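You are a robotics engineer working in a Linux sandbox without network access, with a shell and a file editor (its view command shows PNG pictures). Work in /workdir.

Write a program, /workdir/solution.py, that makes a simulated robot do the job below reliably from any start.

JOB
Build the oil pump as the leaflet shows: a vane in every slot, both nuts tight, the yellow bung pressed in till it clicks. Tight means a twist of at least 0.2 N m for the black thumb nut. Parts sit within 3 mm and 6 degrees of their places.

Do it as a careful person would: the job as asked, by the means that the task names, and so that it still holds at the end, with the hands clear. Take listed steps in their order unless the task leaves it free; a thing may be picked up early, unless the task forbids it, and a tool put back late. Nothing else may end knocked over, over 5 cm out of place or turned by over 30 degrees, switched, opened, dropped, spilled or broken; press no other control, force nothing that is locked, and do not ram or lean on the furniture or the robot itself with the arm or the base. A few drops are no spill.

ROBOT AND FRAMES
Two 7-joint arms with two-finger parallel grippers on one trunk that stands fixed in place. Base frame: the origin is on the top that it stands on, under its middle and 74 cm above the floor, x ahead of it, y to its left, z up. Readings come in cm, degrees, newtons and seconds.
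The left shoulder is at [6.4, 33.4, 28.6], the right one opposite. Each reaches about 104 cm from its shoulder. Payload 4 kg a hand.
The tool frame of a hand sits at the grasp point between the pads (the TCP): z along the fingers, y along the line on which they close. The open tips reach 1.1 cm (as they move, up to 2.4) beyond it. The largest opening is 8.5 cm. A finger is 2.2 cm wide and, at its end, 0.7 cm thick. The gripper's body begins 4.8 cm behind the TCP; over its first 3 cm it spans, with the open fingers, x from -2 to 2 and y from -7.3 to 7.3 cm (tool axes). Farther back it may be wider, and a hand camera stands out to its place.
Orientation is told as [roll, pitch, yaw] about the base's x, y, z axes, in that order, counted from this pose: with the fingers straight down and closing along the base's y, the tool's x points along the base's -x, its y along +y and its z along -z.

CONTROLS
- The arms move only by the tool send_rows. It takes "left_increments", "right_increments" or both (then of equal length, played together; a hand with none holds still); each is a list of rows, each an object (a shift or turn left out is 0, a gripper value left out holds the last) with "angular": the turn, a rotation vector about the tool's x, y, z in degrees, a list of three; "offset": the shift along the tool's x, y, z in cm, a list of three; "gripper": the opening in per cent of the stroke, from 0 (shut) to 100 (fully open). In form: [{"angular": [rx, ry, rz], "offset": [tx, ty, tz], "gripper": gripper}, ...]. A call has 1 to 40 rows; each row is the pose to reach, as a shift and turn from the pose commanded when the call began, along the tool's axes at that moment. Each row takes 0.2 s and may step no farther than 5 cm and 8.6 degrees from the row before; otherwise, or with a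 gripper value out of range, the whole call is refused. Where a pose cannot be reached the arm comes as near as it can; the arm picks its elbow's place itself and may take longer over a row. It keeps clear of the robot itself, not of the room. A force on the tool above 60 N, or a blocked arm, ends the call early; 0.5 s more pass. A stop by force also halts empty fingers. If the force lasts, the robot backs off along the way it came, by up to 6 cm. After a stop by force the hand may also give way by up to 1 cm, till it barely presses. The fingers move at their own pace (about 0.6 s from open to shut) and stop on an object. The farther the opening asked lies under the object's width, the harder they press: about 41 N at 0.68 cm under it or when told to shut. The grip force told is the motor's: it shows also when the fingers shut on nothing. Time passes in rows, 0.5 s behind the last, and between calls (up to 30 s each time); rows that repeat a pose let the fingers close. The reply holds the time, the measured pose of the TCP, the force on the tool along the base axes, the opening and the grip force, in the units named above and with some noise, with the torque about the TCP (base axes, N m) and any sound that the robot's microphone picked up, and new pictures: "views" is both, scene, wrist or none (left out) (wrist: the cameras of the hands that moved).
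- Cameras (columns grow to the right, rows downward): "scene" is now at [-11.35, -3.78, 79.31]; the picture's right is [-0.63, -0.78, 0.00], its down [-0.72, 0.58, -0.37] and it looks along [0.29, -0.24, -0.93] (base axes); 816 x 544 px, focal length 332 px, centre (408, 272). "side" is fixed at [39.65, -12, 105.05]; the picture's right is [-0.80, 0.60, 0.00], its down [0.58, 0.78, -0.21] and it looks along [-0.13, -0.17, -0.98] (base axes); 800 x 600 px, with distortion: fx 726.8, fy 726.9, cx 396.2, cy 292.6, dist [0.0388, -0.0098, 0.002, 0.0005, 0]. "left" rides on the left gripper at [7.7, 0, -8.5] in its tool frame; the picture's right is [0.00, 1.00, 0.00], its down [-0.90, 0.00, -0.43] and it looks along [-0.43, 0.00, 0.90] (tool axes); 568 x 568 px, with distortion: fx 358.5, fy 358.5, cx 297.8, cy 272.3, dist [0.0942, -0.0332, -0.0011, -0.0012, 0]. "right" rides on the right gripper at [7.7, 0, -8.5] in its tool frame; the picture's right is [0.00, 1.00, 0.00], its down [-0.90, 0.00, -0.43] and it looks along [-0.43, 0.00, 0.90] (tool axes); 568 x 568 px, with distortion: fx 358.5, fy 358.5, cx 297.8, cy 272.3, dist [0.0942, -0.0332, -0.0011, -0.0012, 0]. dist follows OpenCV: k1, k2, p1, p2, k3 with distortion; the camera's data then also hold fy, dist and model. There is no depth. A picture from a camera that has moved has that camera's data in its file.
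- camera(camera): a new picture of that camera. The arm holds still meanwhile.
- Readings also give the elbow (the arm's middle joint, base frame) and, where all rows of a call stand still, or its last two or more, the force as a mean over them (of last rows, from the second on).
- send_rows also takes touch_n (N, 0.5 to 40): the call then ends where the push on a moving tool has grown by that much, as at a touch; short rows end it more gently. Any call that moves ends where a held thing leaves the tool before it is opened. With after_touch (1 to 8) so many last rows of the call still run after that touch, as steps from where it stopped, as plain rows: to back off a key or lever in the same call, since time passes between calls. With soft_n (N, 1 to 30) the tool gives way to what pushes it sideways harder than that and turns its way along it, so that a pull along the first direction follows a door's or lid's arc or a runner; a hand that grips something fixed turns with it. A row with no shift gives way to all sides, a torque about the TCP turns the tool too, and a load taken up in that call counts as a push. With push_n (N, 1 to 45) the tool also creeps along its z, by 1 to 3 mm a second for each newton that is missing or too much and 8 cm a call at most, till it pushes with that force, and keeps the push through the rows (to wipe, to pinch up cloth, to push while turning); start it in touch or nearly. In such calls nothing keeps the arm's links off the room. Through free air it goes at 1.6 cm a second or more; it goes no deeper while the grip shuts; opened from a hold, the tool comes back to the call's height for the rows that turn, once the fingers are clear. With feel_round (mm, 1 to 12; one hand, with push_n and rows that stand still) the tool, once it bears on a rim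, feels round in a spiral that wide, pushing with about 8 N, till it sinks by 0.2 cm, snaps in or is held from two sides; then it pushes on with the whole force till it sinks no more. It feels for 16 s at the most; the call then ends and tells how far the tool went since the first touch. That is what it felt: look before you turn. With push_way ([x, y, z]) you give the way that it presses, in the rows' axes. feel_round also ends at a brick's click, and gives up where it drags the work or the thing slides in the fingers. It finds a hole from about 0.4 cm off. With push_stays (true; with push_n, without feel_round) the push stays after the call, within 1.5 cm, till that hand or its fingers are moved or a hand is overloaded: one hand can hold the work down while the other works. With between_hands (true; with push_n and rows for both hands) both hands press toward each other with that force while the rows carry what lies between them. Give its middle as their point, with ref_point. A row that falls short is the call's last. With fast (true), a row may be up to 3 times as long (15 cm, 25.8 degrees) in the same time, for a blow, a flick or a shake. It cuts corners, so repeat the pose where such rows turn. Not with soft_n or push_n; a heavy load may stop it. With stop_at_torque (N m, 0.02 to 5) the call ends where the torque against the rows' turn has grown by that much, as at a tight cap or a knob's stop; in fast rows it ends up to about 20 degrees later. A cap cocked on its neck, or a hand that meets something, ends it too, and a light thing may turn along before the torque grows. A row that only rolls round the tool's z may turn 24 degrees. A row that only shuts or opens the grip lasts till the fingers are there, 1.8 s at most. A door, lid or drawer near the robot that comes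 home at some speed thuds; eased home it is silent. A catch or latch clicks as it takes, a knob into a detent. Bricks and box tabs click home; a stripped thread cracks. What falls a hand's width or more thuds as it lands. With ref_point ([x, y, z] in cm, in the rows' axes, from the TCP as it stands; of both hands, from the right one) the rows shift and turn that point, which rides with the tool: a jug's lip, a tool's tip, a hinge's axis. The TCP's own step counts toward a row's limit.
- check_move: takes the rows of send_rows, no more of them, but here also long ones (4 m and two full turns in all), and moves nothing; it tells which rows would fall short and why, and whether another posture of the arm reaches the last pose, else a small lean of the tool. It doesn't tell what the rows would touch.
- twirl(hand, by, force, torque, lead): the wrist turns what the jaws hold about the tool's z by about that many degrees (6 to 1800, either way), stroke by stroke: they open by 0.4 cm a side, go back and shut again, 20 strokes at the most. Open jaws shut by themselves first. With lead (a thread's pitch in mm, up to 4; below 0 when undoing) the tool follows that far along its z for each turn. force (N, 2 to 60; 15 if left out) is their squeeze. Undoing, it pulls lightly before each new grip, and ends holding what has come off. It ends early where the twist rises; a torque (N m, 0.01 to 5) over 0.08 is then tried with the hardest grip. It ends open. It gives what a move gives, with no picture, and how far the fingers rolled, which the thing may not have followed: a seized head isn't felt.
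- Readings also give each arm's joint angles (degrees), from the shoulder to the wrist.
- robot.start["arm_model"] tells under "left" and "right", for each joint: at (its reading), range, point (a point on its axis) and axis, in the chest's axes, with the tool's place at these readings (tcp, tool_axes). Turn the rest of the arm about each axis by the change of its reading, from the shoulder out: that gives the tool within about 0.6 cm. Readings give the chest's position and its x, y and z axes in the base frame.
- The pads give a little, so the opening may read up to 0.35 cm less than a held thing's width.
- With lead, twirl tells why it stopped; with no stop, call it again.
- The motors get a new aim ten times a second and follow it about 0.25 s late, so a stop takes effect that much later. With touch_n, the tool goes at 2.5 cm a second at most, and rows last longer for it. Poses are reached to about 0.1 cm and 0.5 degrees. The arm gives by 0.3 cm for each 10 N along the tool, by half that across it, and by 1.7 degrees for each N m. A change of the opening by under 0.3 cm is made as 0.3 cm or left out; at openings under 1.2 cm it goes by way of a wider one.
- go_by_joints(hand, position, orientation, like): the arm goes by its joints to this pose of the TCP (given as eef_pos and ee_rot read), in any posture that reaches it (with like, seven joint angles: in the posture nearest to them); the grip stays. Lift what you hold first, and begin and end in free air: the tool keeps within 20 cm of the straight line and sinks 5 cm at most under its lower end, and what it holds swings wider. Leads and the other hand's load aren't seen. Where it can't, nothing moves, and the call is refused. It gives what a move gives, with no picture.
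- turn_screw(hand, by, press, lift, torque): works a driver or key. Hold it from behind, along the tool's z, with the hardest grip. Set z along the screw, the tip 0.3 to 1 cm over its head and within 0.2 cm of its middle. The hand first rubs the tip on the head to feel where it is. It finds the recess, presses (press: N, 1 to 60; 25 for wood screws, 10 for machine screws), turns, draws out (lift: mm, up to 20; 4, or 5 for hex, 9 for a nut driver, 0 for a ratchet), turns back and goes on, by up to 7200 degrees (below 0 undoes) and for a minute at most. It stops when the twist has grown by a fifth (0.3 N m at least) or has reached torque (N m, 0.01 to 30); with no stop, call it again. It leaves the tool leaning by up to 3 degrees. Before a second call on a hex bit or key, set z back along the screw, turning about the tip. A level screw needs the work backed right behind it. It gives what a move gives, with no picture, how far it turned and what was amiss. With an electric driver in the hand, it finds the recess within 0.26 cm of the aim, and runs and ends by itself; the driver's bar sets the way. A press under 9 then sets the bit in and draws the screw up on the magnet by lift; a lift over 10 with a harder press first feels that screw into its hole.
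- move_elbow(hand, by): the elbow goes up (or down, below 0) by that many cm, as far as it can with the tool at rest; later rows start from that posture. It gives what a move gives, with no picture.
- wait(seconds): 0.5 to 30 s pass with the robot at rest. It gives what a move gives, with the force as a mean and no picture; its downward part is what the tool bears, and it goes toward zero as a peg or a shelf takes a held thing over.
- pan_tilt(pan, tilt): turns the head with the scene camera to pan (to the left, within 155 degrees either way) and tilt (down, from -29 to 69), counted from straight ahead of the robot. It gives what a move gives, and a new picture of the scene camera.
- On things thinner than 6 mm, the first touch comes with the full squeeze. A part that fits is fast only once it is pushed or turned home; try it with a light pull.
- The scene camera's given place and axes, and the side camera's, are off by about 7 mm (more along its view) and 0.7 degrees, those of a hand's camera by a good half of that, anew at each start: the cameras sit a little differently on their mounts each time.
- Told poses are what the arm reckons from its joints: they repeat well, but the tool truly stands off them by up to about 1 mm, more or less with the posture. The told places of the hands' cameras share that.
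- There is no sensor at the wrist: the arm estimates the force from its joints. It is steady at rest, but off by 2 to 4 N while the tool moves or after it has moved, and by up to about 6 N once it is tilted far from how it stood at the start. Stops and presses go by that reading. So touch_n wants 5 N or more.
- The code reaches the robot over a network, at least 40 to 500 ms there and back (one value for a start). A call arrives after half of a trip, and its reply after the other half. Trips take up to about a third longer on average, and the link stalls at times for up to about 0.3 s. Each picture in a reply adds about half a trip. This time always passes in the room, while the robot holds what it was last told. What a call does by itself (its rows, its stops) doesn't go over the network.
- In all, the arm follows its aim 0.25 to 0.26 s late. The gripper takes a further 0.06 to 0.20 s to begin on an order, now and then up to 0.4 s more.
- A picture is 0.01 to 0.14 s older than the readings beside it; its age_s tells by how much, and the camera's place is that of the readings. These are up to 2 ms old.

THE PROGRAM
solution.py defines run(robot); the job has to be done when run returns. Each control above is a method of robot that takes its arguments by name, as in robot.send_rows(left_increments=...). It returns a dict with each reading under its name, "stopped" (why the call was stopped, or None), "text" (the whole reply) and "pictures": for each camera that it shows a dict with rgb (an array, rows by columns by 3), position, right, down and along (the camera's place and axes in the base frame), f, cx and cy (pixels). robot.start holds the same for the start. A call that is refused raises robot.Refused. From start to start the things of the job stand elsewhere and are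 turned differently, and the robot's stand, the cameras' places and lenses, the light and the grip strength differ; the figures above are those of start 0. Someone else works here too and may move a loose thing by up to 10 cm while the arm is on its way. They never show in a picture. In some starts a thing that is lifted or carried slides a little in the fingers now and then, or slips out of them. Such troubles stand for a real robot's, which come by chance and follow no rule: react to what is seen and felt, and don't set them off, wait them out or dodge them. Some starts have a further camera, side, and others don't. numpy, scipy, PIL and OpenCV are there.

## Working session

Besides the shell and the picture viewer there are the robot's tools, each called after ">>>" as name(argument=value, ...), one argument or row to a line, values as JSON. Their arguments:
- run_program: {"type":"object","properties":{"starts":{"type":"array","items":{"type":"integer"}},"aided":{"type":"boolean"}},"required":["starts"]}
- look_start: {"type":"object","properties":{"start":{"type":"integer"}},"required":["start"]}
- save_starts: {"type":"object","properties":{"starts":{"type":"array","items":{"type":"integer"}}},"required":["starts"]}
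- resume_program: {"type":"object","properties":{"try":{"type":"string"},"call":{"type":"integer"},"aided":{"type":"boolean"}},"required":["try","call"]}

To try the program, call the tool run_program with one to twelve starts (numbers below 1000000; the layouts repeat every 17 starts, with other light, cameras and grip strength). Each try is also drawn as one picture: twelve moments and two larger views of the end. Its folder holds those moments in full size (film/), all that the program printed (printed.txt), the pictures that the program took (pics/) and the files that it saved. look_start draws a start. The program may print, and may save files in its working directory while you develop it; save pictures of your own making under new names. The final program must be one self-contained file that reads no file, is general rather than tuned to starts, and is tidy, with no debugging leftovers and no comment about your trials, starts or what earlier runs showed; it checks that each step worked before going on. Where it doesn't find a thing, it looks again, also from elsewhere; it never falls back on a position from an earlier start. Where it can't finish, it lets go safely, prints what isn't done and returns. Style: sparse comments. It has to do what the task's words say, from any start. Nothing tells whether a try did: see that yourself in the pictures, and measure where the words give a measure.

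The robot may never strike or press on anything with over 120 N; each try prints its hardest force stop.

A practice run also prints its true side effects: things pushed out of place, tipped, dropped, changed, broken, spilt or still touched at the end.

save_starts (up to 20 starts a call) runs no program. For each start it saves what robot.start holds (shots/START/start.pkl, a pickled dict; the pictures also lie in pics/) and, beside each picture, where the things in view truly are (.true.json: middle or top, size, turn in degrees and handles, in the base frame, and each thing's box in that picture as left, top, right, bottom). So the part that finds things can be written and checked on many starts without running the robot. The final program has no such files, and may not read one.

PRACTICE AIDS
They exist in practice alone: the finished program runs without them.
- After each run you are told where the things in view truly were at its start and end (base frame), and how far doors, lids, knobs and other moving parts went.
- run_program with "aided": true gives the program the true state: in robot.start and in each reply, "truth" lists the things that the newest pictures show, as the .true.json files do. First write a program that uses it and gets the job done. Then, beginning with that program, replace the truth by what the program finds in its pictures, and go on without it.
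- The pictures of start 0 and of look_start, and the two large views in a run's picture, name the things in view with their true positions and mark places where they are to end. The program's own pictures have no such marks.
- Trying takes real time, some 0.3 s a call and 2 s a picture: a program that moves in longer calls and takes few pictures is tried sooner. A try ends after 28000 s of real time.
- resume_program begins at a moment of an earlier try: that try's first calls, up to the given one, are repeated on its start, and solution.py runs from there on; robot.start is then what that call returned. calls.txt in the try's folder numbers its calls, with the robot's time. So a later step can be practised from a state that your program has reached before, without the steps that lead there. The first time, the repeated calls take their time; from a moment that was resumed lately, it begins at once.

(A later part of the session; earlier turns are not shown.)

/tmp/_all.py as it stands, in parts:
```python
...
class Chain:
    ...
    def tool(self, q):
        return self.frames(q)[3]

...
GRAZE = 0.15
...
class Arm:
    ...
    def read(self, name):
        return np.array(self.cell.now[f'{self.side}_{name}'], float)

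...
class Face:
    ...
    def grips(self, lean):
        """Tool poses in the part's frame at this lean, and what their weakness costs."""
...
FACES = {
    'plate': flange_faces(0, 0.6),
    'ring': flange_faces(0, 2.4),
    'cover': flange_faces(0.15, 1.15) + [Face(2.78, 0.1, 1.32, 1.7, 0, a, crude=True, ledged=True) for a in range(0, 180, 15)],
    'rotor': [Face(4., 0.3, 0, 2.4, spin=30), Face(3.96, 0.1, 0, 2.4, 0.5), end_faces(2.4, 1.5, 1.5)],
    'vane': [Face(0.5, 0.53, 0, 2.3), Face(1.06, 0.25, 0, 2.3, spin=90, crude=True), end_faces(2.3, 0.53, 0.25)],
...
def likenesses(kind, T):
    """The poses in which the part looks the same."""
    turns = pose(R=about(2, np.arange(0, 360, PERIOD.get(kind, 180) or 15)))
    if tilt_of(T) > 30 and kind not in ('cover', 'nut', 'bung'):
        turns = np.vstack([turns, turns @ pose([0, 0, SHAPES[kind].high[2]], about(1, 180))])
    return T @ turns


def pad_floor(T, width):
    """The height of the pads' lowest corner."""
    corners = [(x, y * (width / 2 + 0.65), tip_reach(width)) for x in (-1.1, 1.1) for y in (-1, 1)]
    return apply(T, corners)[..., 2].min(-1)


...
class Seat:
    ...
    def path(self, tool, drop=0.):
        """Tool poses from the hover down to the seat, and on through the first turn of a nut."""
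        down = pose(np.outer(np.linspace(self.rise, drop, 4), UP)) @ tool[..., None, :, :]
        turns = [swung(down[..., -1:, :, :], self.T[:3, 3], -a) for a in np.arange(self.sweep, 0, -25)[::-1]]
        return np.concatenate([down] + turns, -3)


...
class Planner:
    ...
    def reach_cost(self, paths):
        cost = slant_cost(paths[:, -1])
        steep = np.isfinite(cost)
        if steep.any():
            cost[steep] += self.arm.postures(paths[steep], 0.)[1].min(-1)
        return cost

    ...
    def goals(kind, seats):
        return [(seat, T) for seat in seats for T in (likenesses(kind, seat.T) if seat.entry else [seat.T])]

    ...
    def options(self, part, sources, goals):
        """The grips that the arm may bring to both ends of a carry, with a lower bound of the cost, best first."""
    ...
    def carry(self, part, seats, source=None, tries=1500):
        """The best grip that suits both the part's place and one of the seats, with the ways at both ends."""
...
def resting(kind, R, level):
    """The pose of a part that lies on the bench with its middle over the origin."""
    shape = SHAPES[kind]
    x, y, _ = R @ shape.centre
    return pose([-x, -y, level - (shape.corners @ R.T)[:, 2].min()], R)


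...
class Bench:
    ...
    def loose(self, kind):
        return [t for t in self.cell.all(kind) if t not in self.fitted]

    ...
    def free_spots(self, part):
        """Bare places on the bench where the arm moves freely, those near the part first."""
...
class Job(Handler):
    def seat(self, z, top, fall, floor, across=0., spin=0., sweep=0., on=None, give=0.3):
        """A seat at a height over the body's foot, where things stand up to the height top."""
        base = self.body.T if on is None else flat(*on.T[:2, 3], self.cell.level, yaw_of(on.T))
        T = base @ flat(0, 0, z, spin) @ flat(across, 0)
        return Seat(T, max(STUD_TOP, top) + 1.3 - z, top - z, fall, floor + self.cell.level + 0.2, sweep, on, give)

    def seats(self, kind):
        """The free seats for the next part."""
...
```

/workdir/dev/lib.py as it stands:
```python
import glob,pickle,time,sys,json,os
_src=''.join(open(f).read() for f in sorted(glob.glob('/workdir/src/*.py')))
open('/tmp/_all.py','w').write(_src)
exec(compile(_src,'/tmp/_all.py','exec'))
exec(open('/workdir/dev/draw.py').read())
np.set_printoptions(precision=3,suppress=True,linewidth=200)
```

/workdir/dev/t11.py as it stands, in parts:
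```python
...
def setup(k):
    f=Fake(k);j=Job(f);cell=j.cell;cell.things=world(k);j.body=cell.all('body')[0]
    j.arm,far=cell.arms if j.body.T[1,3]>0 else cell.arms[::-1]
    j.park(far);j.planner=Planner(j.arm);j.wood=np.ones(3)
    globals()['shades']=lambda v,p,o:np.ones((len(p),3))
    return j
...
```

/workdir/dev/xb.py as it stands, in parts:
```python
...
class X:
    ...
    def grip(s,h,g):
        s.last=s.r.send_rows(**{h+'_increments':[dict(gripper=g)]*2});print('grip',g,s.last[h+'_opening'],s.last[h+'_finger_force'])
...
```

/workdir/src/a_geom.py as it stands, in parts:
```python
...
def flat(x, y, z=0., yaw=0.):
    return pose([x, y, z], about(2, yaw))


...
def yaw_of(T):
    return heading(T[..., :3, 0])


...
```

```bash
cd /workdir && cat src/h_bench.py
```

```text
TALLEST = 27.
STOCK = {'ring': 1, 'cover': 1, 'rotor': 1, 'plate': 2, 'rack': 2, 'nut': 2, 'bung': 1}
ON_END = about(1, 90)
ON_SIDE = about(0, 90)
FALLEN = {
    'plate': [np.eye(3)],
    'ring': [ON_SIDE],
    'cover': [about(0, 180), ON_SIDE],
    'rotor': [ON_END, ON_END @ about(2, 30)],
    'vane': [ON_END @ about(2, 90), ON_END],
    'nut': [ON_END],
    'bung': [ON_END, about(0, 180)],
}


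def resting(kind, R, level):
    """The pose of a part that lies on the bench with its middle over the origin."""
    shape = SHAPES[kind]
    x, y, _ = R @ shape.centre
    return pose([-x, -y, level - (shape.corners @ R.T)[:, 2].min()], R)


def pockets(rack):
    return [rack.T @ flat(k * RACK_PITCH, 0, RACK_FLOOR, 90) for k in (-1, 0, 1)]


def nested(thing, nests, across=0.45):
    """The one of these upright poses on whose axis the thing sits, or None."""
    near = [T for T in nests if np.linalg.norm((thing.centre - T[:3, 3])[:2]) < across]
    flipped = tilt_of(thing.T) > 165 and thing.kind not in ('cover', 'nut', 'bung')
    return near[0] if near and (tilt_of(thing.T) < 15 or flipped) else None


class Bench:
    """Finds the things on the bench and keeps track of them."""

    def __init__(self, robot):
        self.cell = cell = Cell(robot)
        rods = [rod(a.foot, a.foot + 32 * UP, 4.9) for a in cell.arms]
        rods += [rod((0, 0, 0), (0, 0, 10), 5.), rod((7, 0, 9), (-10, 0, 9), 3.), rod((0, 0, 9), (-13, 0, 75), 2.2)]
        self.posts = Thing('posts', np.eye(4), Shape(rods))
        self.main = self.arm = self.planner = self.body = self.wood = None
        self.overview, self.fitted, self.ghosts, self.last_seen = [], [], [], {}

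    def others(self, *but):
        return [self.posts] + [t for t in self.cell.things if t not in but]

    def loose(self, kind):
        return [t for t in self.cell.all(kind) if t not in self.fitted]

    def sweep(self, arm):
        """Pictures from high above, all round an arm's foot."""
        views = []
        arm.fingers(STROKE)
        for bearing in sorted(range(-110, 111, 44), reverse=bool(heading(arm.T[:3, 3] - arm.foot) > 0)):
            for reach, back in ((29, 0), (26, 0), (29, 8), (26, 15), (26, 25)):
                toward = bearing - back * np.sign(bearing)
                T = pose(arm.foot + about(2, toward) @ (reach, 0, TALLEST + 5), leaning(toward + 180, 17))
                found = arm.posture([T], arm.q)
                if found and arm.hand_room(T, STROKE) > 2:
                    with contextlib.suppress(Blocked):
                        arm.travel(found[0][0])
                        views.append(arm.look())
                        break
        return views

    def note_obstacles(self, views, centre):
        for leaflet in find_leaflets(views, centre, self.others()):
            if all(np.linalg.norm(leaflet.centre - t.centre) > 20 for t in self.cell.all('leaflet')):
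                self.cell.things.append(leaflet)
        self.seek(views, 'pot', 1, centre, 55, 0.48)

    def park(self, arm, outward=0.):
        bearing = outward * np.sign(arm.foot[1])
        T = pose(arm.foot + about(2, bearing) @ (32, 0, TALLEST + 13), leaning(bearing + 180, 0))
        arm.travel(arm.posture([T], arm.q)[0][0])

    def find_pump(self):
        """Looks round with the arm on whose side the hands stand, then with the other."""
        cell = self.cell
        arms = cell.arms if sum(a.T[1, 3] for a in cell.arms) > 0 else cell.arms[::-1]
        for arm in arms:
            if arm.T[2, 3] < TALLEST + 7:
                arm.move(shifted(arm.T, (TALLEST + 7 - arm.T[2, 3]) * UP), 3)
        for arm, other in (arms, arms[::-1], arms):
            cell.level = TALLEST
            self.arm, self.planner = arm, Planner(arm)
            self.park(other)
            self.overview = views = self.sweep(arm)
            body = find_body(views, [self.posts])
            if body and calibrate(views, body, [self.posts], 1.6, 0.05) > 0.45:
                self.main, self.body, cell.level = arm, body, 0.
                cell.things = [body]
                self.note_obstacles(views, arm.foot)
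                return
        raise Trouble("the pump's body is nowhere to be seen")

    def study_pump(self):
        """Close views of the body give its place, the bench's height and how the camera sits."""
        body, views = self.body, []
        for _ in range(7):
            views.append(self.close_view(body.centre, 19, views))
            if len(views) >= 4 and calibrate(views, body, self.others(), 0.8, 0.3) > 0.55:
                break
        else:
            raise Trouble("the pump's body can't be measured")
        self.cell.level = body.T[2, 3]
        for thing in self.cell.things[1:]:
            thing.T = shifted(thing.T, self.cell.level * UP)
        sides = [Thing('unions', body.T @ flat(0, 0, 0, turned)) for turned in (0, 180)]
        self.cell.things.append(max(sides, key=lambda t: brassiness(shades(views, apply(t.T, t.shape.spots), self.others()))))
        self.wood = np.median(shades(self.overview, apply(body.T, np.c_[circle(11), np.zeros(24)]), self.others()), axis=0)

    def rests(self, kind):
        upright = pose([0, 0, self.cell.level + PIN_TOP * (kind == 'plate')])
        return [upright] + [resting(kind, R, self.cell.level) for R in FALLEN.get(kind, ())]

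    def seek(self, views, kind, count, centre, reach, least=0.42):
        """Adds the best things of a kind that the views show; they are sought upright first."""
        found = []
        for rest in self.rests(kind):
            if sum(t.score > 0.6 for t in found) < count:
                found += sightings(views, kind, rest, centre, reach, self.others())
        added = []
        for thing in sorted(found, key=lambda t: -t.score):
            if len(added) < count and thing.score > least and all(thing.clearance(t) > -0.3 for t in self.cell.things):
                self.cell.things.append(thing)
                added.append(thing)
        return added

    def take_stock(self, views):
        """Finds the parts, and the racks and stands that hold them."""
        cell = self.cell
        for kind, count in STOCK.items():
            for thing in self.seek(views, kind, count - len(cell.all(kind)), self.body.centre, 46):
                if kind == 'rack':
                    cell.things += [Thing('vane', T) for T in pockets(thing)]
                elif kind == 'plate' and thing.T[2, 3] > cell.level + 1:
                    cell.things.append(Thing('stand', shifted(thing.T, -PIN_TOP * UP)))
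        self.seek(views, 'block', 1 - len(cell.all('block')), self.body.centre, 46, 0.6)

    def close_view(self, target, distance, taken=()):
        refused = []
        for _ in range(6):
            q = self.planner.vantage(target, distance, taken, refused, self.body.centre)
            try:
                self.arm.travel(q)
                return self.arm.look()
            except Blocked:
                refused.append(self.arm.chain.tool(q))
        raise Trouble('no way to a place to look from')

    def close_views(self, target, distance, count):
        views = []
        self.arm.fingers(STROKE if self.arm.hand_room(self.arm.T, STROKE) > 1 else self.arm.opening)
        for _ in range(count):
            views.append(self.close_view(target, distance, views))
        return views

    def woody(self, views, points):
        """For each colour that the views show at these points, whether it is that of the bare bench."""
        ratio = shades(views, points, self.others()) / self.wood
        return (np.ptp(ratio, axis=1) < 0.16 * ratio.mean(1)) & (ratio.min(1) > 0.55)

    def nests(self, kind):
        """The empty holders into which a part may have fallen."""
        holders = {'vane': [T for rack in self.cell.all('rack') for T in pockets(rack)],
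                   'plate': [shifted(stand.T, PIN_TOP * UP) for stand in self.cell.all('stand')]}
        return [T for T in holders.get(kind, ()) if all(nested(t, [T]) is None for t in self.cell.all(kind))]

    def plausible(self, thing, views):
        """A real part lies in a holder, or else rests on something and has the bench round it."""
        if any(np.linalg.norm(thing.centre - ghost) < 1 for ghost in self.ghosts):
            return False
        nest = nested(thing, self.nests(thing.kind))
        if nest is not None and -0.35 < thing.bottom - nest[2, 3] < (0.35 if thing.kind == 'vane' else 6):
            if thing.kind == 'vane':
                thing.T = nest
            return True
        rim = at(thing.centre[:2] + circle(thing.shape.radius + 1), self.cell.level)
        return (abs(support(thing, self.cell.level, self.others())) < 0.35 and not coincides(thing, self.others())
                and np.mean([*self.woody(views, rim), True]) > 0.4)

    def suspects(self, views, kind, place, reach, wide=False):
        """What the views show near a place that may be a part of this kind, the surest first."""
        level, others = self.cell.level, self.others()
        nests = [T for T in self.nests(kind) if np.linalg.norm((T[:3, 3] - place)[:2]) < reach]

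        def sure(things):
            return sorted([t for t in things if t and t.score > 0.25 and self.plausible(t, views)], key=lambda t: -t.score)

        if kind in SMALL and not wide:
            return sure(small_parts(views, kind, place, reach, self.body, self.wood, others, nests))
        found = sure([t for rest in self.rests(kind) for t in sightings(views, kind, rest, place, reach, others)]
                     + [best_fit(views, kind, [T], level, others) for T in nests])
        if not wide and not (found and found[0].score > 0.55):
            found = sure(found + leaning_parts(views, kind, place, reach, level, others))
        return found

    def verify(self, suspect):
        """The part as close views show it, or None."""
        views = self.close_views(suspect.centre, 13 + 1.5 * suspect.shape.radius, 3)
        found = self.suspects(views, suspect.kind, suspect.centre, 3)
        if suspect.kind not in SMALL:
            refit = best_fit(views, suspect.kind, [suspect.T], self.cell.level, self.others())
            found += [refit] * self.plausible(refit, views)
        return max(found, key=lambda t: t.score, default=None)

    def search(self, kind, near):
        """Looks for a part round the place where it was last, then over the whole bench."""
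        places, seen = list(at(np.vstack([[0, 0], circle(13, n=6)]) + near[:2], self.cell.level)), []
        if kind != 'vane':
            places.insert(1, None)
        for place in places:
            with contextlib.suppress(Trouble):
                self.retreat()
                if place is None:
                    suspects = self.suspects(self.sweep(self.arm), kind, self.body.centre, 50, True)
                else:
                    suspects = self.suspects(self.close_views(place, 25, 3), kind, place, 13)
                tried = [t.centre for t in seen if t.score < 0.33]
                for suspect in suspects[:3]:
                    if all(np.linalg.norm(suspect.centre - other) > 1 for other in tried):
                        tried.append(suspect.centre)
                        suspect.score = 0.
                        seen.append(self.verify(suspect) or suspect)
                        if seen[-1].score > 0.47:
                            break
            if seen and seen[-1].score > 0.47:
                break
        part = max(seen, key=lambda t: t.score, default=None)
        if not part or part.score < 0.33:
            self.ghosts = []
            raise Missing(f'no {kind} is to be seen')
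        self.cell.things.append(part)
        return part

    def confirm(self, part, view):
        """Measures a loose part from close by; false if it isn't there."""
        before, others = part.T, self.others()
        spin = 0.01 if PERIOD.get(part.kind) == 0 and abs(before[2, 2]) > 0.9 else 10
        racks = [t for t in self.cell.all('rack') if part.kind == 'vane' and nested(part, pockets(t)) is not None]
        for rack in racks:
            was, vanes = rack.T, [t for t in self.loose('vane') if nested(t, pockets(rack)) is not None]
            lock_on([Trace(view, t, others) for t in (rack, *vanes)], rack, slides(rack.centre, 0.5, 0.07, (-1, 0, 1)))
            fit_on_bench([view], rack, others, (2.5, 1.5), (0.08, 0.08, 0.05, 0.05, 0.05, 1))
            for vane in vanes:
                vane.T = rack.T @ inv(was) @ vane.T
        if racks:
            part.score = fit_on_bench([view], part, others, (2.5, 1.5), (0.08, 0.08, 0.02, 0.3, 0.3, 2))
        else:
            lock_on([Trace(view, part, others)], part, slides(part.centre, 0.6, 0.07, (-6, -3, 0, 3, 6) if spin > 1 else (0,)))
            part.score = fit_on_bench([view], part, others, freedom=(1, 1, 0.08, 0.2, 0.2, spin))
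        if part.score > 0.34 and tinted(part.kind, colour([view], part, others)):
            return True
        part.T = before
        return False

    def retreat(self):
        """Lifts the hand, with what it holds, till it is in free air."""
        arm = self.arm
        if not arm.held and arm.read('finger_force') > 3 and arm.opening > 0.2:
            arm.fingers(slack_opening(arm.opening))
        for _ in range(8):
            if arm.room(arm.q) > 1:
                return
            arm.move(shifted(arm.goal, UP), 0.5, touch_n=20.)

    def free_spots(self, part):
        """Bare places on the bench where the arm moves freely, those near the part first."""
        bearing, reach = pairs(np.arange(-120, 121, 6), np.arange(21, 42, 3))
        places = self.arm.foot + reach[:, None] * (about(2, bearing) @ (1, 0, 0)) + self.cell.level * UP
        radius, spots = part.shape.radius + 2, []
        disc = at(np.vstack([circle(r, n=14) for r in np.linspace(0.8, radius, 5)]), 0.05)

        def cost(place):
            walls = sum(14 - t.distance(place[None] + 8 * UP, 14) for t in self.cell.all('leaflet'))
            return np.linalg.norm(place - part.centre) + abs(np.linalg.norm(place - self.arm.foot) - 31) + 2 * walls

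        for place in sorted(places, key=cost):
            if any(np.linalg.norm(place - s) < 7 for s in spots) or min(t.distance(place + disc) for t in self.others(part)) < 1.5:
                continue
            bare = self.woody(self.overview, place + disc)
            if len(bare) >= len(disc) and bare.mean() > 0.97:
                spots.append(place)
                if len(spots) == 5:
                    break
        return spots
```

```bash
cd /workdir && cat src/e_arm.py
```

```text
STROKE = 8.55
ROOMY = 3.
GRAZE = 0.15
SWIVELS = np.arange(-90, 91, 10.)
HEAD_POST = [((0, 0, 0), (0, 0, 3), 6.3), ((4.2, 0, 9), (-9, 0, 9), 4.9), ((0, 0, 9), (-13, 0, 75), 3.6),
             ((-12, 0, 76), (-12, 0, 84), 12.)]


class Cell:
    """The robot, its latest readings, and what is known to stand on the bench."""

    def __init__(self, robot):
        self.robot, self.now = robot, robot.start
        self.things, self.level, self.clicks = [], 0., 0
        self.arms = [Arm(self, side) for side in ('left', 'right')]

    def all(self, kind):
        return [t for t in self.things if t.kind == kind]


class Arm:
    def __init__(self, cell, side):
        self.cell, self.side, self.lens = cell, side, Lens()
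        self.chain = Chain(cell.now['arm_model'][side], cell.now['chest position'])
        self.foot = self.chain.shoulder * (1, 1, 0)
        self.held, self.hold, self.width = None, None, 0.
        self.bias, self.aim = np.eye(4), self.reckoned
        self._posts = None

    @property
    def reckoned(self):
        R = Rotation.from_euler('xyz', self.read('ee_rot'), degrees=True).as_matrix()
        return pose(self.read('eef_pos'), R @ DOWN)

    @property
    def T(self):
        """The tool's pose, with what the last picture showed of the arm's own error."""
        return self.bias @ self.reckoned

    @property
    def goal(self):
        """The pose last commanded, from which rows count."""
        return self.bias @ self.aim

    @property
    def q(self):
        return self.read('joint angles')

    @property
    def opening(self):
        return float(self.read('opening'))

    def read(self, name):
        return np.array(self.cell.now[f'{self.side}_{name}'], float)

    def column(self):
        return [(self.foot, self.foot + 20 * UP, 5.9), (self.foot + 22 * UP, self.foot + 29 * UP, 7.2)]

    def posts(self):
        """The rest of the robot as capsules, with the margin that the robot itself keeps."""
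        if self._posts is None:
            other, = [arm for arm in self.cell.arms if arm is not self]
            joints = [T[:3, 3] for T in other.chain.frames(other.q)]
            links = [(a, b, r) for a, b, r in zip(joints, joints[1:], (8., 8., 11.))]
            self._posts = [(np.array(a, float), np.array(b, float), r) for a, b, r in HEAD_POST + other.column() + links]
        return self._posts

    def hand_room(self, T, opening, skip=(), enough=ROOMY):
        """How far the hand stays from the bench, the things and the robot."""
        hand = Hand.at(opening)
        cloud = apply(T, hand.cloud)
        least = min(enough, cloud[:, 2].min() - self.cell.level + GRAZE)
        middle = apply(T, [0, 0, -11])
        for a, b, r in self.column() + self.posts():
            if least > 0 and line_distance(middle, a, b) < r + 15 + least:
                least = min(least, line_distance(cloud, a, b).min() - r)
        things = [t for t in self.cell.things if t not in skip and t is not self.held]
        if things and least > 0:
            back = inv(T)
            apart = box_distance(hand.poses, hand.half, apply(back, [t.centre for t in things]))
            for thing, distances in zip(things, apart.T):
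                near = distances < thing.shape.radius + least
                if least > 0 and near.any():
                    least = thing.distance(cloud, least)
                    points = apply(back @ thing.T, thing.shape.cloud)
                    least = min(least, box_distance(hand.poses[near], hand.half[near], points).min())
        return least

    def link_room(self, q):
        """How far the links stay from tall things and the robot, for any number of postures."""
        shoulder, elbow, wrist, tool = self.chain.frames(q)
        s, e, w = (T[..., None, :3, 3] for T in (shoulder, elbow, wrist))
        share = np.linspace(0, 1, 7)[:, None]
        lower = np.concatenate([e + share * (w - e), w + 8 * tool[..., None, :3, 2]], -2)
        points = np.concatenate([s + share[1:] * (e - s), lower], -2)
        room = [line_distance(points, a, b).min(-1) - r - 5.2 for a, b, r in self.posts()]
        room += [line_distance(lower, a, b).min(-1) - r - 4.6 for a, b, r in self.column()]
        room.append(points[..., 2].min(-1) - 14)
        hand = apply(tool, [(0, 0, -20), (0, 0, -12), (0, 0, -4), (6.5, -3, -15), (6.5, 3, -15), (7, 0, -10)])
        room.append((line_distance(hand, s, e) - (4.5, 4.5, 6, 2.5, 2.5, 2.5)).min(-1) - 6)
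        for thing in self.cell.all('leaflet'):
            room.append(thing.shape.solids[0].distance(apply(inv(thing.T), points)).min(-1) - 6.5)
        return np.min(room, axis=0)

    def postures(self, poses, slack=3.):
        """Joint paths through these poses, one for each elbow place, and what each costs (inf if it won't do)."""
        q = self.chain.solve(np.asarray(poses)[..., None, :, :, :], SWIVELS[:, None])
        free = np.minimum(q - self.chain.low, self.chain.high - q).min(-2)
        steady = abs(np.diff(q, axis=-2)).max((-1, -2), initial=0) < 45
        with np.errstate(invalid='ignore'):
            fit = (free.min(-1) > slack) & steady & (q[..., 5].min(-1) > 12) & (q[..., 3].min(-1) > 15)
        tight = np.maximum(1 - free / (15, 15, 15, 9, 15, 12, 20), 0) ** 2
        return q, np.where(fit, tight.sum(-1) * 3 + (SWIVELS / 70) ** 2, np.inf)

    def posture(self, poses, near=None):
        """The best joint path through these poses and its cost, or None."""
        q, cost = self.postures(poses)
        if near is not None:
            cost = cost + np.nan_to_num(abs(q[:, 0] - near).max(-1)) / 200
        for i in np.argsort(cost)[:np.isfinite(cost).sum()]:
            if self.link_room(q[i]).min() > 0.3:
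                return q[i], cost[i]
        return None

    def room(self, q, enough=ROOMY):
        """How far hand and load stay from everything in this posture."""
        T = self.chain.tool(q)
        least = self.hand_room(T, self.opening, enough=enough)
        if self.held:
            load = Thing('load', T @ self.hold, self.held.shape)
            cloud = apply(load.T, load.shape.corners)
            least = min([least, cloud[:, 2].min() - self.cell.level]
                        + [line_distance(cloud, a, b).min() - r + 1 for a, b, r in self.column() + self.posts()]
                        + [load.clearance(t, enough) for t in self.cell.things if t is not self.held])
        return least

    def clear(self, a, b, margins):
        """Whether the straight way between two postures is free; the margin grows away from its ends."""
        tools = self.chain.tool(np.linspace(a, b, 9))
        length = np.linalg.norm(np.diff(tools[:, :3, 3], axis=0), axis=1).sum() + abs(b - a).max() / 8
        share = np.linspace(0, 1, int(length / 1.5) + 3)[1:-1]
        path = a + share[:, None] * (b - a)
        need = np.minimum(np.minimum(margins[0] + 0.1 * length * share, margins[1] + 0.1 * length * (1 - share)), 2.2)
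        if self.link_room(path).min() < min(0, *self.link_room(np.array([a, b]))):
            return False
        order = np.argsort(np.arange(len(share)) * 0.618 % 1)
        return all(self.room(path[i], need[i] + 0.01) >= need[i] for i in order)

    def route(self, goal):
        """Postures that lead to the goal through free air."""
        start = self.q
        ends = [min(0.6 * self.room(q), self.room(q)) - 0.05 for q in (start, goal)]
        if self.clear(start, goal, ends):
            return [goal]
        rng = np.random.default_rng(0)

        def stops(q):
            T = self.chain.tool(q)
            out = unit((T[:3, 3] - self.foot) * (1, 1, 0))
            for up, away in sorted(itertools.product((3, 7, 12, 20, 30), (0, 5, 11, -8)), key=lambda p: p[0] + abs(p[1])):
                yield self.chain.solve(shifted(T, up * UP + away * out), q[2])
            for spread in np.linspace(8, 45, 60):
                yield q + rng.normal(0, spread, 7) + (goal + start - 2 * q) * rng.uniform(0, 0.5)

        reached = [[(start, ends[0])], [(goal, ends[1])]]
        for pair in zip(stops(start), stops(goal)):
            for side, q in enumerate(pair):
                if self.chain.slack(q) < 3 or self.link_room(q) < 0.5 or self.room(q) < 2.2:
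                    continue
                root, margin = reached[side][0]
                if self.clear(root, q, (margin, 2)):
                    reached[side].append((q, 2))
                    for other, margin in reached[1 - side][:1] + reached[1 - side][1:][-3:]:
                        if self.clear(q, other, (2, margin)):
                            return [v for v in ((q, other), (other, q))[side] if v is not start and v is not goal] + [goal]
        raise Blocked('no free way for the arm')

    def call(self, control, aims=None, **arguments):
        """Runs a control that is to lead the tool through these poses."""
        try:
            self.cell.now = getattr(self.cell.robot, control)(**arguments)
        except self.cell.robot.Refused as refusal:
            raise Refusal(f'the robot refused a move: {refusal}') from None
        self.cell.clicks += bool(re.search('heard.*(snap|click)', self.cell.now['text']))
        for arm in self.cell.arms:
            if arm is not self:
                arm._posts = None
        if aims is None:
            self.aim = self.reckoned
        elif self.cell.now['stopped'] or gap(aims[-1], self.reckoned)[0] > 0.6:
            passed = np.vstack([between(a, b, np.arange(11) / 10) for a, b in zip([self.aim, *aims], aims)])
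            nearest = passed[np.linalg.norm(passed - self.reckoned, axis=(1, 2)).argmin()]
            self.aim = nearest if gap(nearest, self.reckoned)[0] < 0.25 else self.reckoned
        else:
            self.aim = aims[-1]
        if self.held:
            self.held.T = self.T @ self.hold
            if self.opening < 0.6 * self.width - 0.1 or 'left the' in (self.cell.now['stopped'] or ''):
                part, self.held = self.held, None
                raise Lost(part, 'slipped out of the fingers')
        return self.cell.now['stopped']

    def travel(self, goal):
        self.bias = np.eye(4)
        for stop in self.route(goal):
            start = self.q
            for legs in range(1, 9):
                path = self.chain.tool(np.linspace(start, stop, 8 * legs + 1))[:, :3, 3]
                pieces = [path[8 * i:8 * i + 9] for i in range(legs)]
                if all(line_distance(p, p[0], p[-1] + 1e-6).max() < 9 and p[:, 2].min() > min(p[0, 2], p[-1, 2]) - 3
                       for p in pieces):
                    break
            for q in np.linspace(start, stop, legs + 1)[1:]:
                self.leg(q)

    def leg(self, q, splits=2):
        """Goes straight to a posture; if the robot refuses that, in shorter legs, and lastly in rows."""
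        T = self.chain.tool(q)
        angles = Rotation.from_matrix(T[:3, :3] @ DOWN).as_euler('xyz', degrees=True)
        try:
            stopped = self.call('go_by_joints', [T], hand=self.side, position=T[:3, 3].tolist(),
                                orientation=angles.tolist(), like=q.tolist())
        except Refusal:
            if splits:
                self.leg((self.q + q) / 2, splits - 1)
                return self.leg(q, splits - 1)
            stopped = self.play(self.chain.tool(np.linspace(self.q, q, int(abs(q - self.q).sum() / 4) + 2)[1:]))
        if stopped or gap(self.T, T)[0] > 1.5:
            raise Trouble(f'the arm was stopped on its way: {stopped}')

    def play(self, poses, opening=None, **options):
        """Runs through the poses, one for each row; tells why it stopped early, if it did."""
        poses = np.asarray(poses)
        grips = [{} if w is None else {'gripper': float(np.clip(100 * w / STROKE, 0, 100))}
                 for w in np.broadcast_to(opening, len(poses))]
        for i in range(0, len(poses), 40):
            some = poses[i:i + 40]
            options[f'{self.side}_increments'] = [
                dict(offset=M[:3, 3].tolist(), angular=turn_of(M[:3, :3]).tolist(), **grip)
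                for M, grip in zip(inv(self.goal) @ some, grips[i:])]
            stopped = self.call('send_rows', None if 'push_n' in options else inv(self.bias) @ some, **options)
            if stopped:
                return stopped
        return None

    def line(self, T, step):
        distance, angle = gap(self.goal, T)
        n = int(np.ceil(max(distance / step, angle / 6, 1)))
        return between(self.goal, T, np.arange(1, n + 1) / n)

    def move(self, T, step=1.5, **options):
        return self.play(self.line(T, step), **options)

    def settle(self, T):
        """Goes to a pose in free air, and trims off any error beyond the joints' dead band."""
        for _ in range(3):
            if self.move(T, 0.5, touch_n=20.):
                raise Trouble('the hand met something')
            distance, angle = gap(self.T, T)
            if distance < 0.075 and angle < 0.5:
                return
            self.aim = between(self.aim, self.reckoned, 0.7)
        if distance > 0.3:
            raise Trouble('the arm falls short of its aim')

    def fingers(self, opening):
        self.play([self.goal], opening)

    def look(self):
        picture = self.cell.robot.camera(camera=self.side)['pictures'][self.side]
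        view = View(picture, self.lens, self.T, self.opening)
        view.told = self.bias @ view.told
        return view

    def register(self, view, things, others):
        """Corrects the arm's pose by where a view shows things whose places are known."""
        before = view.T
        refine([Trace(view, t, others) for t in things], {view: (0.08, 0.08, 0.08, 0.12, 0.12, 0.12)}, (4, 2.5, 1.5))
        change = view.T @ inv(before)
        self.bias, view.tool = change @ self.bias, change @ view.tool
        if self.held:
            self.held.T = self.T @ self.hold
```

```bash
cd /workdir && cat dev/t7.py | head -40; cat > dev/x.py <<'EOF'
exec(open('/workdir/dev/t11.py').read().split("\nif __name__")[0])
for k in (0,1,2):
    j=setup(k)
    part=j.loose('plate')[0];seats=j.seats('plate')
    print(k,'plate',part.T[:3,3],'body',j.body.T[:3,3],yaw_of(j.body.T))
    spots=j.free_spots(part);print([s[:2].round() for s in spots])
    for s in spots[:2]:
      for yaw in (0,60,120):
        T=flat(*s[:2],0,yaw)@resting('plate',np.eye(3),0)
        t0=time.time()
        opts=j.planner.options(part,likenesses('plate',T),j.planner.goals('plate',seats))
        w=j.planner.carry(part,seats,T)
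        print(s[:2].round(),yaw,len(opts),w and round(w.cost,1),f'{time.time()-t0:.1f}s',flush=True)
EOF
timeout 550 python3 dev/x.py
```

```text
exec(open('/workdir/dev/lib.py').read());exec(open('dev/fake.py').read())
np.set_printoptions(precision=1)
NAMES={'port plate':'plate','pump rotor':'rotor','cam ring':'ring','pump vane':'vane','pump cover':'cover','black thumb nut':'nut','priming bung':'bung','pump leaflet':'leaflet'}
def world(k):
    out={}
    for f in glob.glob(f'/workdir/shots/{k}/pics/*.true.json'):
        for t in json.load(open(f))['things']:
            if t['name'] in NAMES: out[(t['name'],tuple(t['centre']))]=t
    th=[]
    for t in out.values():
        kind=NAMES[t['name']];R=about(2,t['yaw'])@about(1,t.get('tilt',0));th.append(Thing(kind,pose(np.array(t['centre'])-R@SHAPES[kind].centre,R)))
        if not t.get('tilt'): th[-1].T[2,3]=t['foot_top_z'][0]
    p=[t for t in th if t.kind=='plate'];c=(p[0].T[:3,3]+p[1].T[:3,3])/2;s=np.sign(c[1])
    b=flat(18.5,51,0,-90) if s>0 else flat(16.5,c[1]+26.5,0,90)
    th+=[Thing('body',b),Thing('unions',b),*[Thing('stand',flat(*t.T[:2,3],0,90)) for t in p],Thing('block',b@flat(25.6,-15.5,0,90))]+[Thing('rack',b@flat(25,y)) for y in(-2,5.5)]
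    if not any(t.kind=='leaflet' for t in th): th.append(Thing('leaflet',b@flat(1,27)))
    return th
if __name__=='__main__':
  for k in map(int,sys.argv[1:]):
    f=Fake(k);cell=Cell(f);cell.things=world(k);body=cell.all('body')[0]
    arm,far=cell.arms if body.T[1,3]>0 else cell.arms[::-1]
    far.travel(far.posture([pose(far.foot+(32,0,40),leaning(180,0))],far.q)[0][0])
    P=Planner(arm);B=body.T;out=[]
    def seat(z,fall,floor,x=0,a=0,sweep=0): return Seat(B@flat(0,0,z,a)@flat(x,0),STUD_TOP+1.1-z,0,fall,floor,sweep)
    slots=[seat(3.4,1.6,5.8,SLOT,a) for a in range(0,360,60)];studs=[seat(8.2,0,7.7+.5,4,a,90) for a in(0,180)]
    todo={kd:cell.all(kd) for kd in FACES}
    for kind,seats in [('plate',[seat(2.8,1.6,2.8)]),('rotor',[seat(3.4,1.2,3.4)]),('ring',[seat(3.4,1.6,3.4)])]+[('vane',slots)]*6+[('plate',[seat(5.8,1,5.8)]),('cover',[seat(6.4,.8,6.4)]),('nut',studs),('nut',studs),('bung',[seat(7.1,0,8.1)])]:
        if not todo[kind]: out.append(kind+' missing');continue
        part=todo[kind].pop(0);t0=time.time();w=P.carry(part,seats);t1=time.time()
        if not w: out.append(f'{kind} NONE at {part.T[:2,3]} {t1-t0:.0f}s');part.T=seats[0].T;seats.pop(0);continue
        lean=np.degrees(np.arcsin(w.tool[2,0]));msg=''
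        try:
            arm.fingers(w.opening);arm.travel(w.q);arm.move(w.tool);arm.fingers(w.width);arm.held,arm.hold,arm.width=part,inv(w.grip),w.width;arm.move(w.hover)
            arm.travel(w.put.q);arm.move(shifted(w.put.tool,w.put.drop*UP));arm.held=None;arm.fingers(w.width+.7);arm.move(w.put.hover)
        except Trouble as e: msg=str(e);arm.held=None
        part.T=w.put.part;seats.remove(w.put.seat)
        out.append(f'{kind} c{w.cost:.0f} l{lean:.0f} d{w.put.drop:.1f}'+(f' {t1-t0:.0f}+{time.time()-t1:.0f}s' if time.time()-t0>4 else '')+msg)
    print(k,round(f.now['time']),'; '.join(out),flush=True)
0 plate [ 20.  -62.5   1.9] body [ 16.5 -36.    0. ] 90.0
[array([ 33., -57.]), array([ 37., -51.]), array([ -1., -68.]), array([ 40., -44.]), array([ 42., -37.])]
[ 33. -57.] 0 0 None 0.1s
[ 33. -57.] 60 0 None 0.0s
[ 33. -57.] 120 0 None 0.0s
[ 37. -51.] 0 0 None 0.0s
[ 37. -51.] 60 0 None 0.0s
[ 37. -51.] 120 0 None 0.0s
1 plate [ 20.  -72.5   1.9] body [ 16.5 -46.    0. ] 90.0
[array([ 39., -30.]), array([ 45., -37.]), array([ 44., -25.]), array([28., -8.]), array([18., -6.])]
[ 39. -30.] 0 20 7.4 0.3s
[ 39. -30.] 60 20 7.3 0.3s
[ 39. -30.] 120 20 7.3 0.3s
[ 45. -37.] 0 20 7.3 0.3s
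[ 45. -37.] 60 20 7.3 0.3s
[ 45. -37.] 120 20 7.3 0.3s
2 plate [15.  77.5  1.9] body [18.5 51.   0. ] -90.0
[array([-4., 64.]), array([-9., 59.]), array([-10.,  69.]), array([33., 14.]), array([26., 11.])]
[-4. 64.] 0 127 3.8 0.2s
[-4. 64.] 60 127 3.8 0.2s
[-4. 64.] 120 127 3.9 0.3s
[-9. 59.] 0 127 3.8 0.2s
[-9. 59.] 60 127 3.8 0.2s
[-9. 59.] 120 127 4.0 0.4s
```

```bash
cd /workdir && cat > dev/x.py <<'EOF'
exec(open('/workdir/dev/t11.py').read().split("\nif __name__")[0])
for k in (0,1):
    j=setup(k)
    part=j.loose('plate')[0];seats=j.seats('plate')
    w=j.planner.carry(part,seats);print(w.cost,w.grip[:3,3],np.degrees(np.arcsin(w.tool[2,0])))
    goals=j.planner.goals('plate',seats)
    face=FACES['plate'][0]
    T=flat(33,-57,0,0)
    for lean in range(-70,71,5):
        G,c=face.grips(lean)
        if not len(G): print(lean,'no grips');continue
        usual=G[c.argmin()]
        at_goal=j.planner.reach_cost(np.array([seat.path(Tg@usual) for seat,Tg in goals]))
        above=pad_floor(T@G,face.width)
        ok=above>0.16-GRAZE
        print(lean,len(G),at_goal.round(1),'ok on bench',ok.sum(),c[ok].min().round(1) if ok.any() else None, above.max().round(2))
EOF
timeout 550 python3 dev/x.py
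```

```text
5.203041199611242 [0.8 0.  1.6] 45.0
-70 189 [inf inf] ok on bench 0 None -0.07
-65 193 [5.  5.2] ok on bench 0 None -0.04
-60 185 [4.3 5. ] ok on bench 0 None -0.11
-55 177 [3.6 5.5] ok on bench 0 None -0.18
-50 182 [3.  7.4] ok on bench 0 None -0.12
-45 175 [2.9 inf] ok on bench 0 None -0.18
-40 167 [3.4 inf] ok on bench 0 None -0.23
-35 170 [inf inf] ok on bench 0 None -0.15
-30 172 [inf inf] ok on bench 0 None -0.07
-25 165 [inf inf] ok on bench 0 None -0.1
-20 165 [inf inf] ok on bench 0 None -0.02
-15 167 [inf inf] ok on bench 10 2.4 0.08
-10 164 [inf inf] ok on bench 20 1.7 0.17
-5 166 [inf inf] ok on bench 33 1.4 0.26
0 164 [inf inf] ok on bench 32 1.3 0.36
5 165 [inf inf] ok on bench 33 1.4 0.26
10 166 [inf inf] ok on bench 21 1.7 0.17
15 166 [inf inf] ok on bench 10 2.4 0.08
20 165 [inf inf] ok on bench 0 None -0.02
25 165 [inf inf] ok on bench 0 None -0.1
30 172 [inf inf] ok on bench 0 None -0.07
35 170 [inf inf] ok on bench 0 None -0.15
40 167 [inf 2.1] ok on bench 0 None -0.23
45 175 [inf 1.3] ok on bench 0 None -0.18
50 182 [5.3 1.1] ok on bench 0 None -0.12
55 177 [3.  1.3] ok on bench 0 None -0.18
60 185 [2.1 1.5] ok on bench 0 None -0.11
65 193 [1.9 1.8] ok on bench 0 None -0.04
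70 186 [inf inf] ok on bench 0 None -0.07
3.1335007734742257 [0.5 0.  1.8] 25.0
-70 189 [inf inf] ok on bench 0 None -0.07
-65 193 [ 5. inf] ok on bench 0 None -0.04
-60 185 [4.3 inf] ok on bench 0 None -0.11
-55 177 [3.6 inf] ok on bench 0 None -0.18
-50 182 [ 3. inf] ok on bench 0 None -0.12
-45 175 [2.4 inf] ok on bench 0 None -0.18
-40 167 [1.9 inf] ok on bench 0 None -0.23
-35 170 [1.5 inf] ok on bench 0 None -0.15
-30 172 [1.1 inf] ok on bench 0 None -0.07
-25 165 [0.8 inf] ok on bench 0 None -0.1
-20 165 [1.5 inf] ok on bench 0 None -0.02
-15 167 [2.9 inf] ok on bench 10 2.4 0.08
-10 164 [inf inf] ok on bench 20 1.7 0.17
-5 166 [inf inf] ok on bench 33 1.4 0.26
0 164 [inf inf] ok on bench 32 1.3 0.36
5 165 [inf inf] ok on bench 33 1.4 0.26
10 166 [inf inf] ok on bench 21 1.7 0.17
15 166 [inf 2.8] ok on bench 10 2.4 0.08
20 165 [inf 1.2] ok on bench 0 None -0.02
25 165 [inf 0.4] ok on bench 0 None -0.1
30 172 [inf 0.5] ok on bench 0 None -0.07
35 170 [inf 0.6] ok on bench 0 None -0.15
40 167 [inf 0.8] ok on bench 0 None -0.23
45 175 [inf 0.9] ok on bench 0 None -0.18
50 182 [inf 1.1] ok on bench 0 None -0.12
55 177 [inf 1.3] ok on bench 0 None -0.18
60 185 [inf 1.5] ok on bench 0 None -0.11
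65 193 [inf 1.8] ok on bench 0 None -0.04
70 186 [inf inf] ok on bench 0 None -0.07
```

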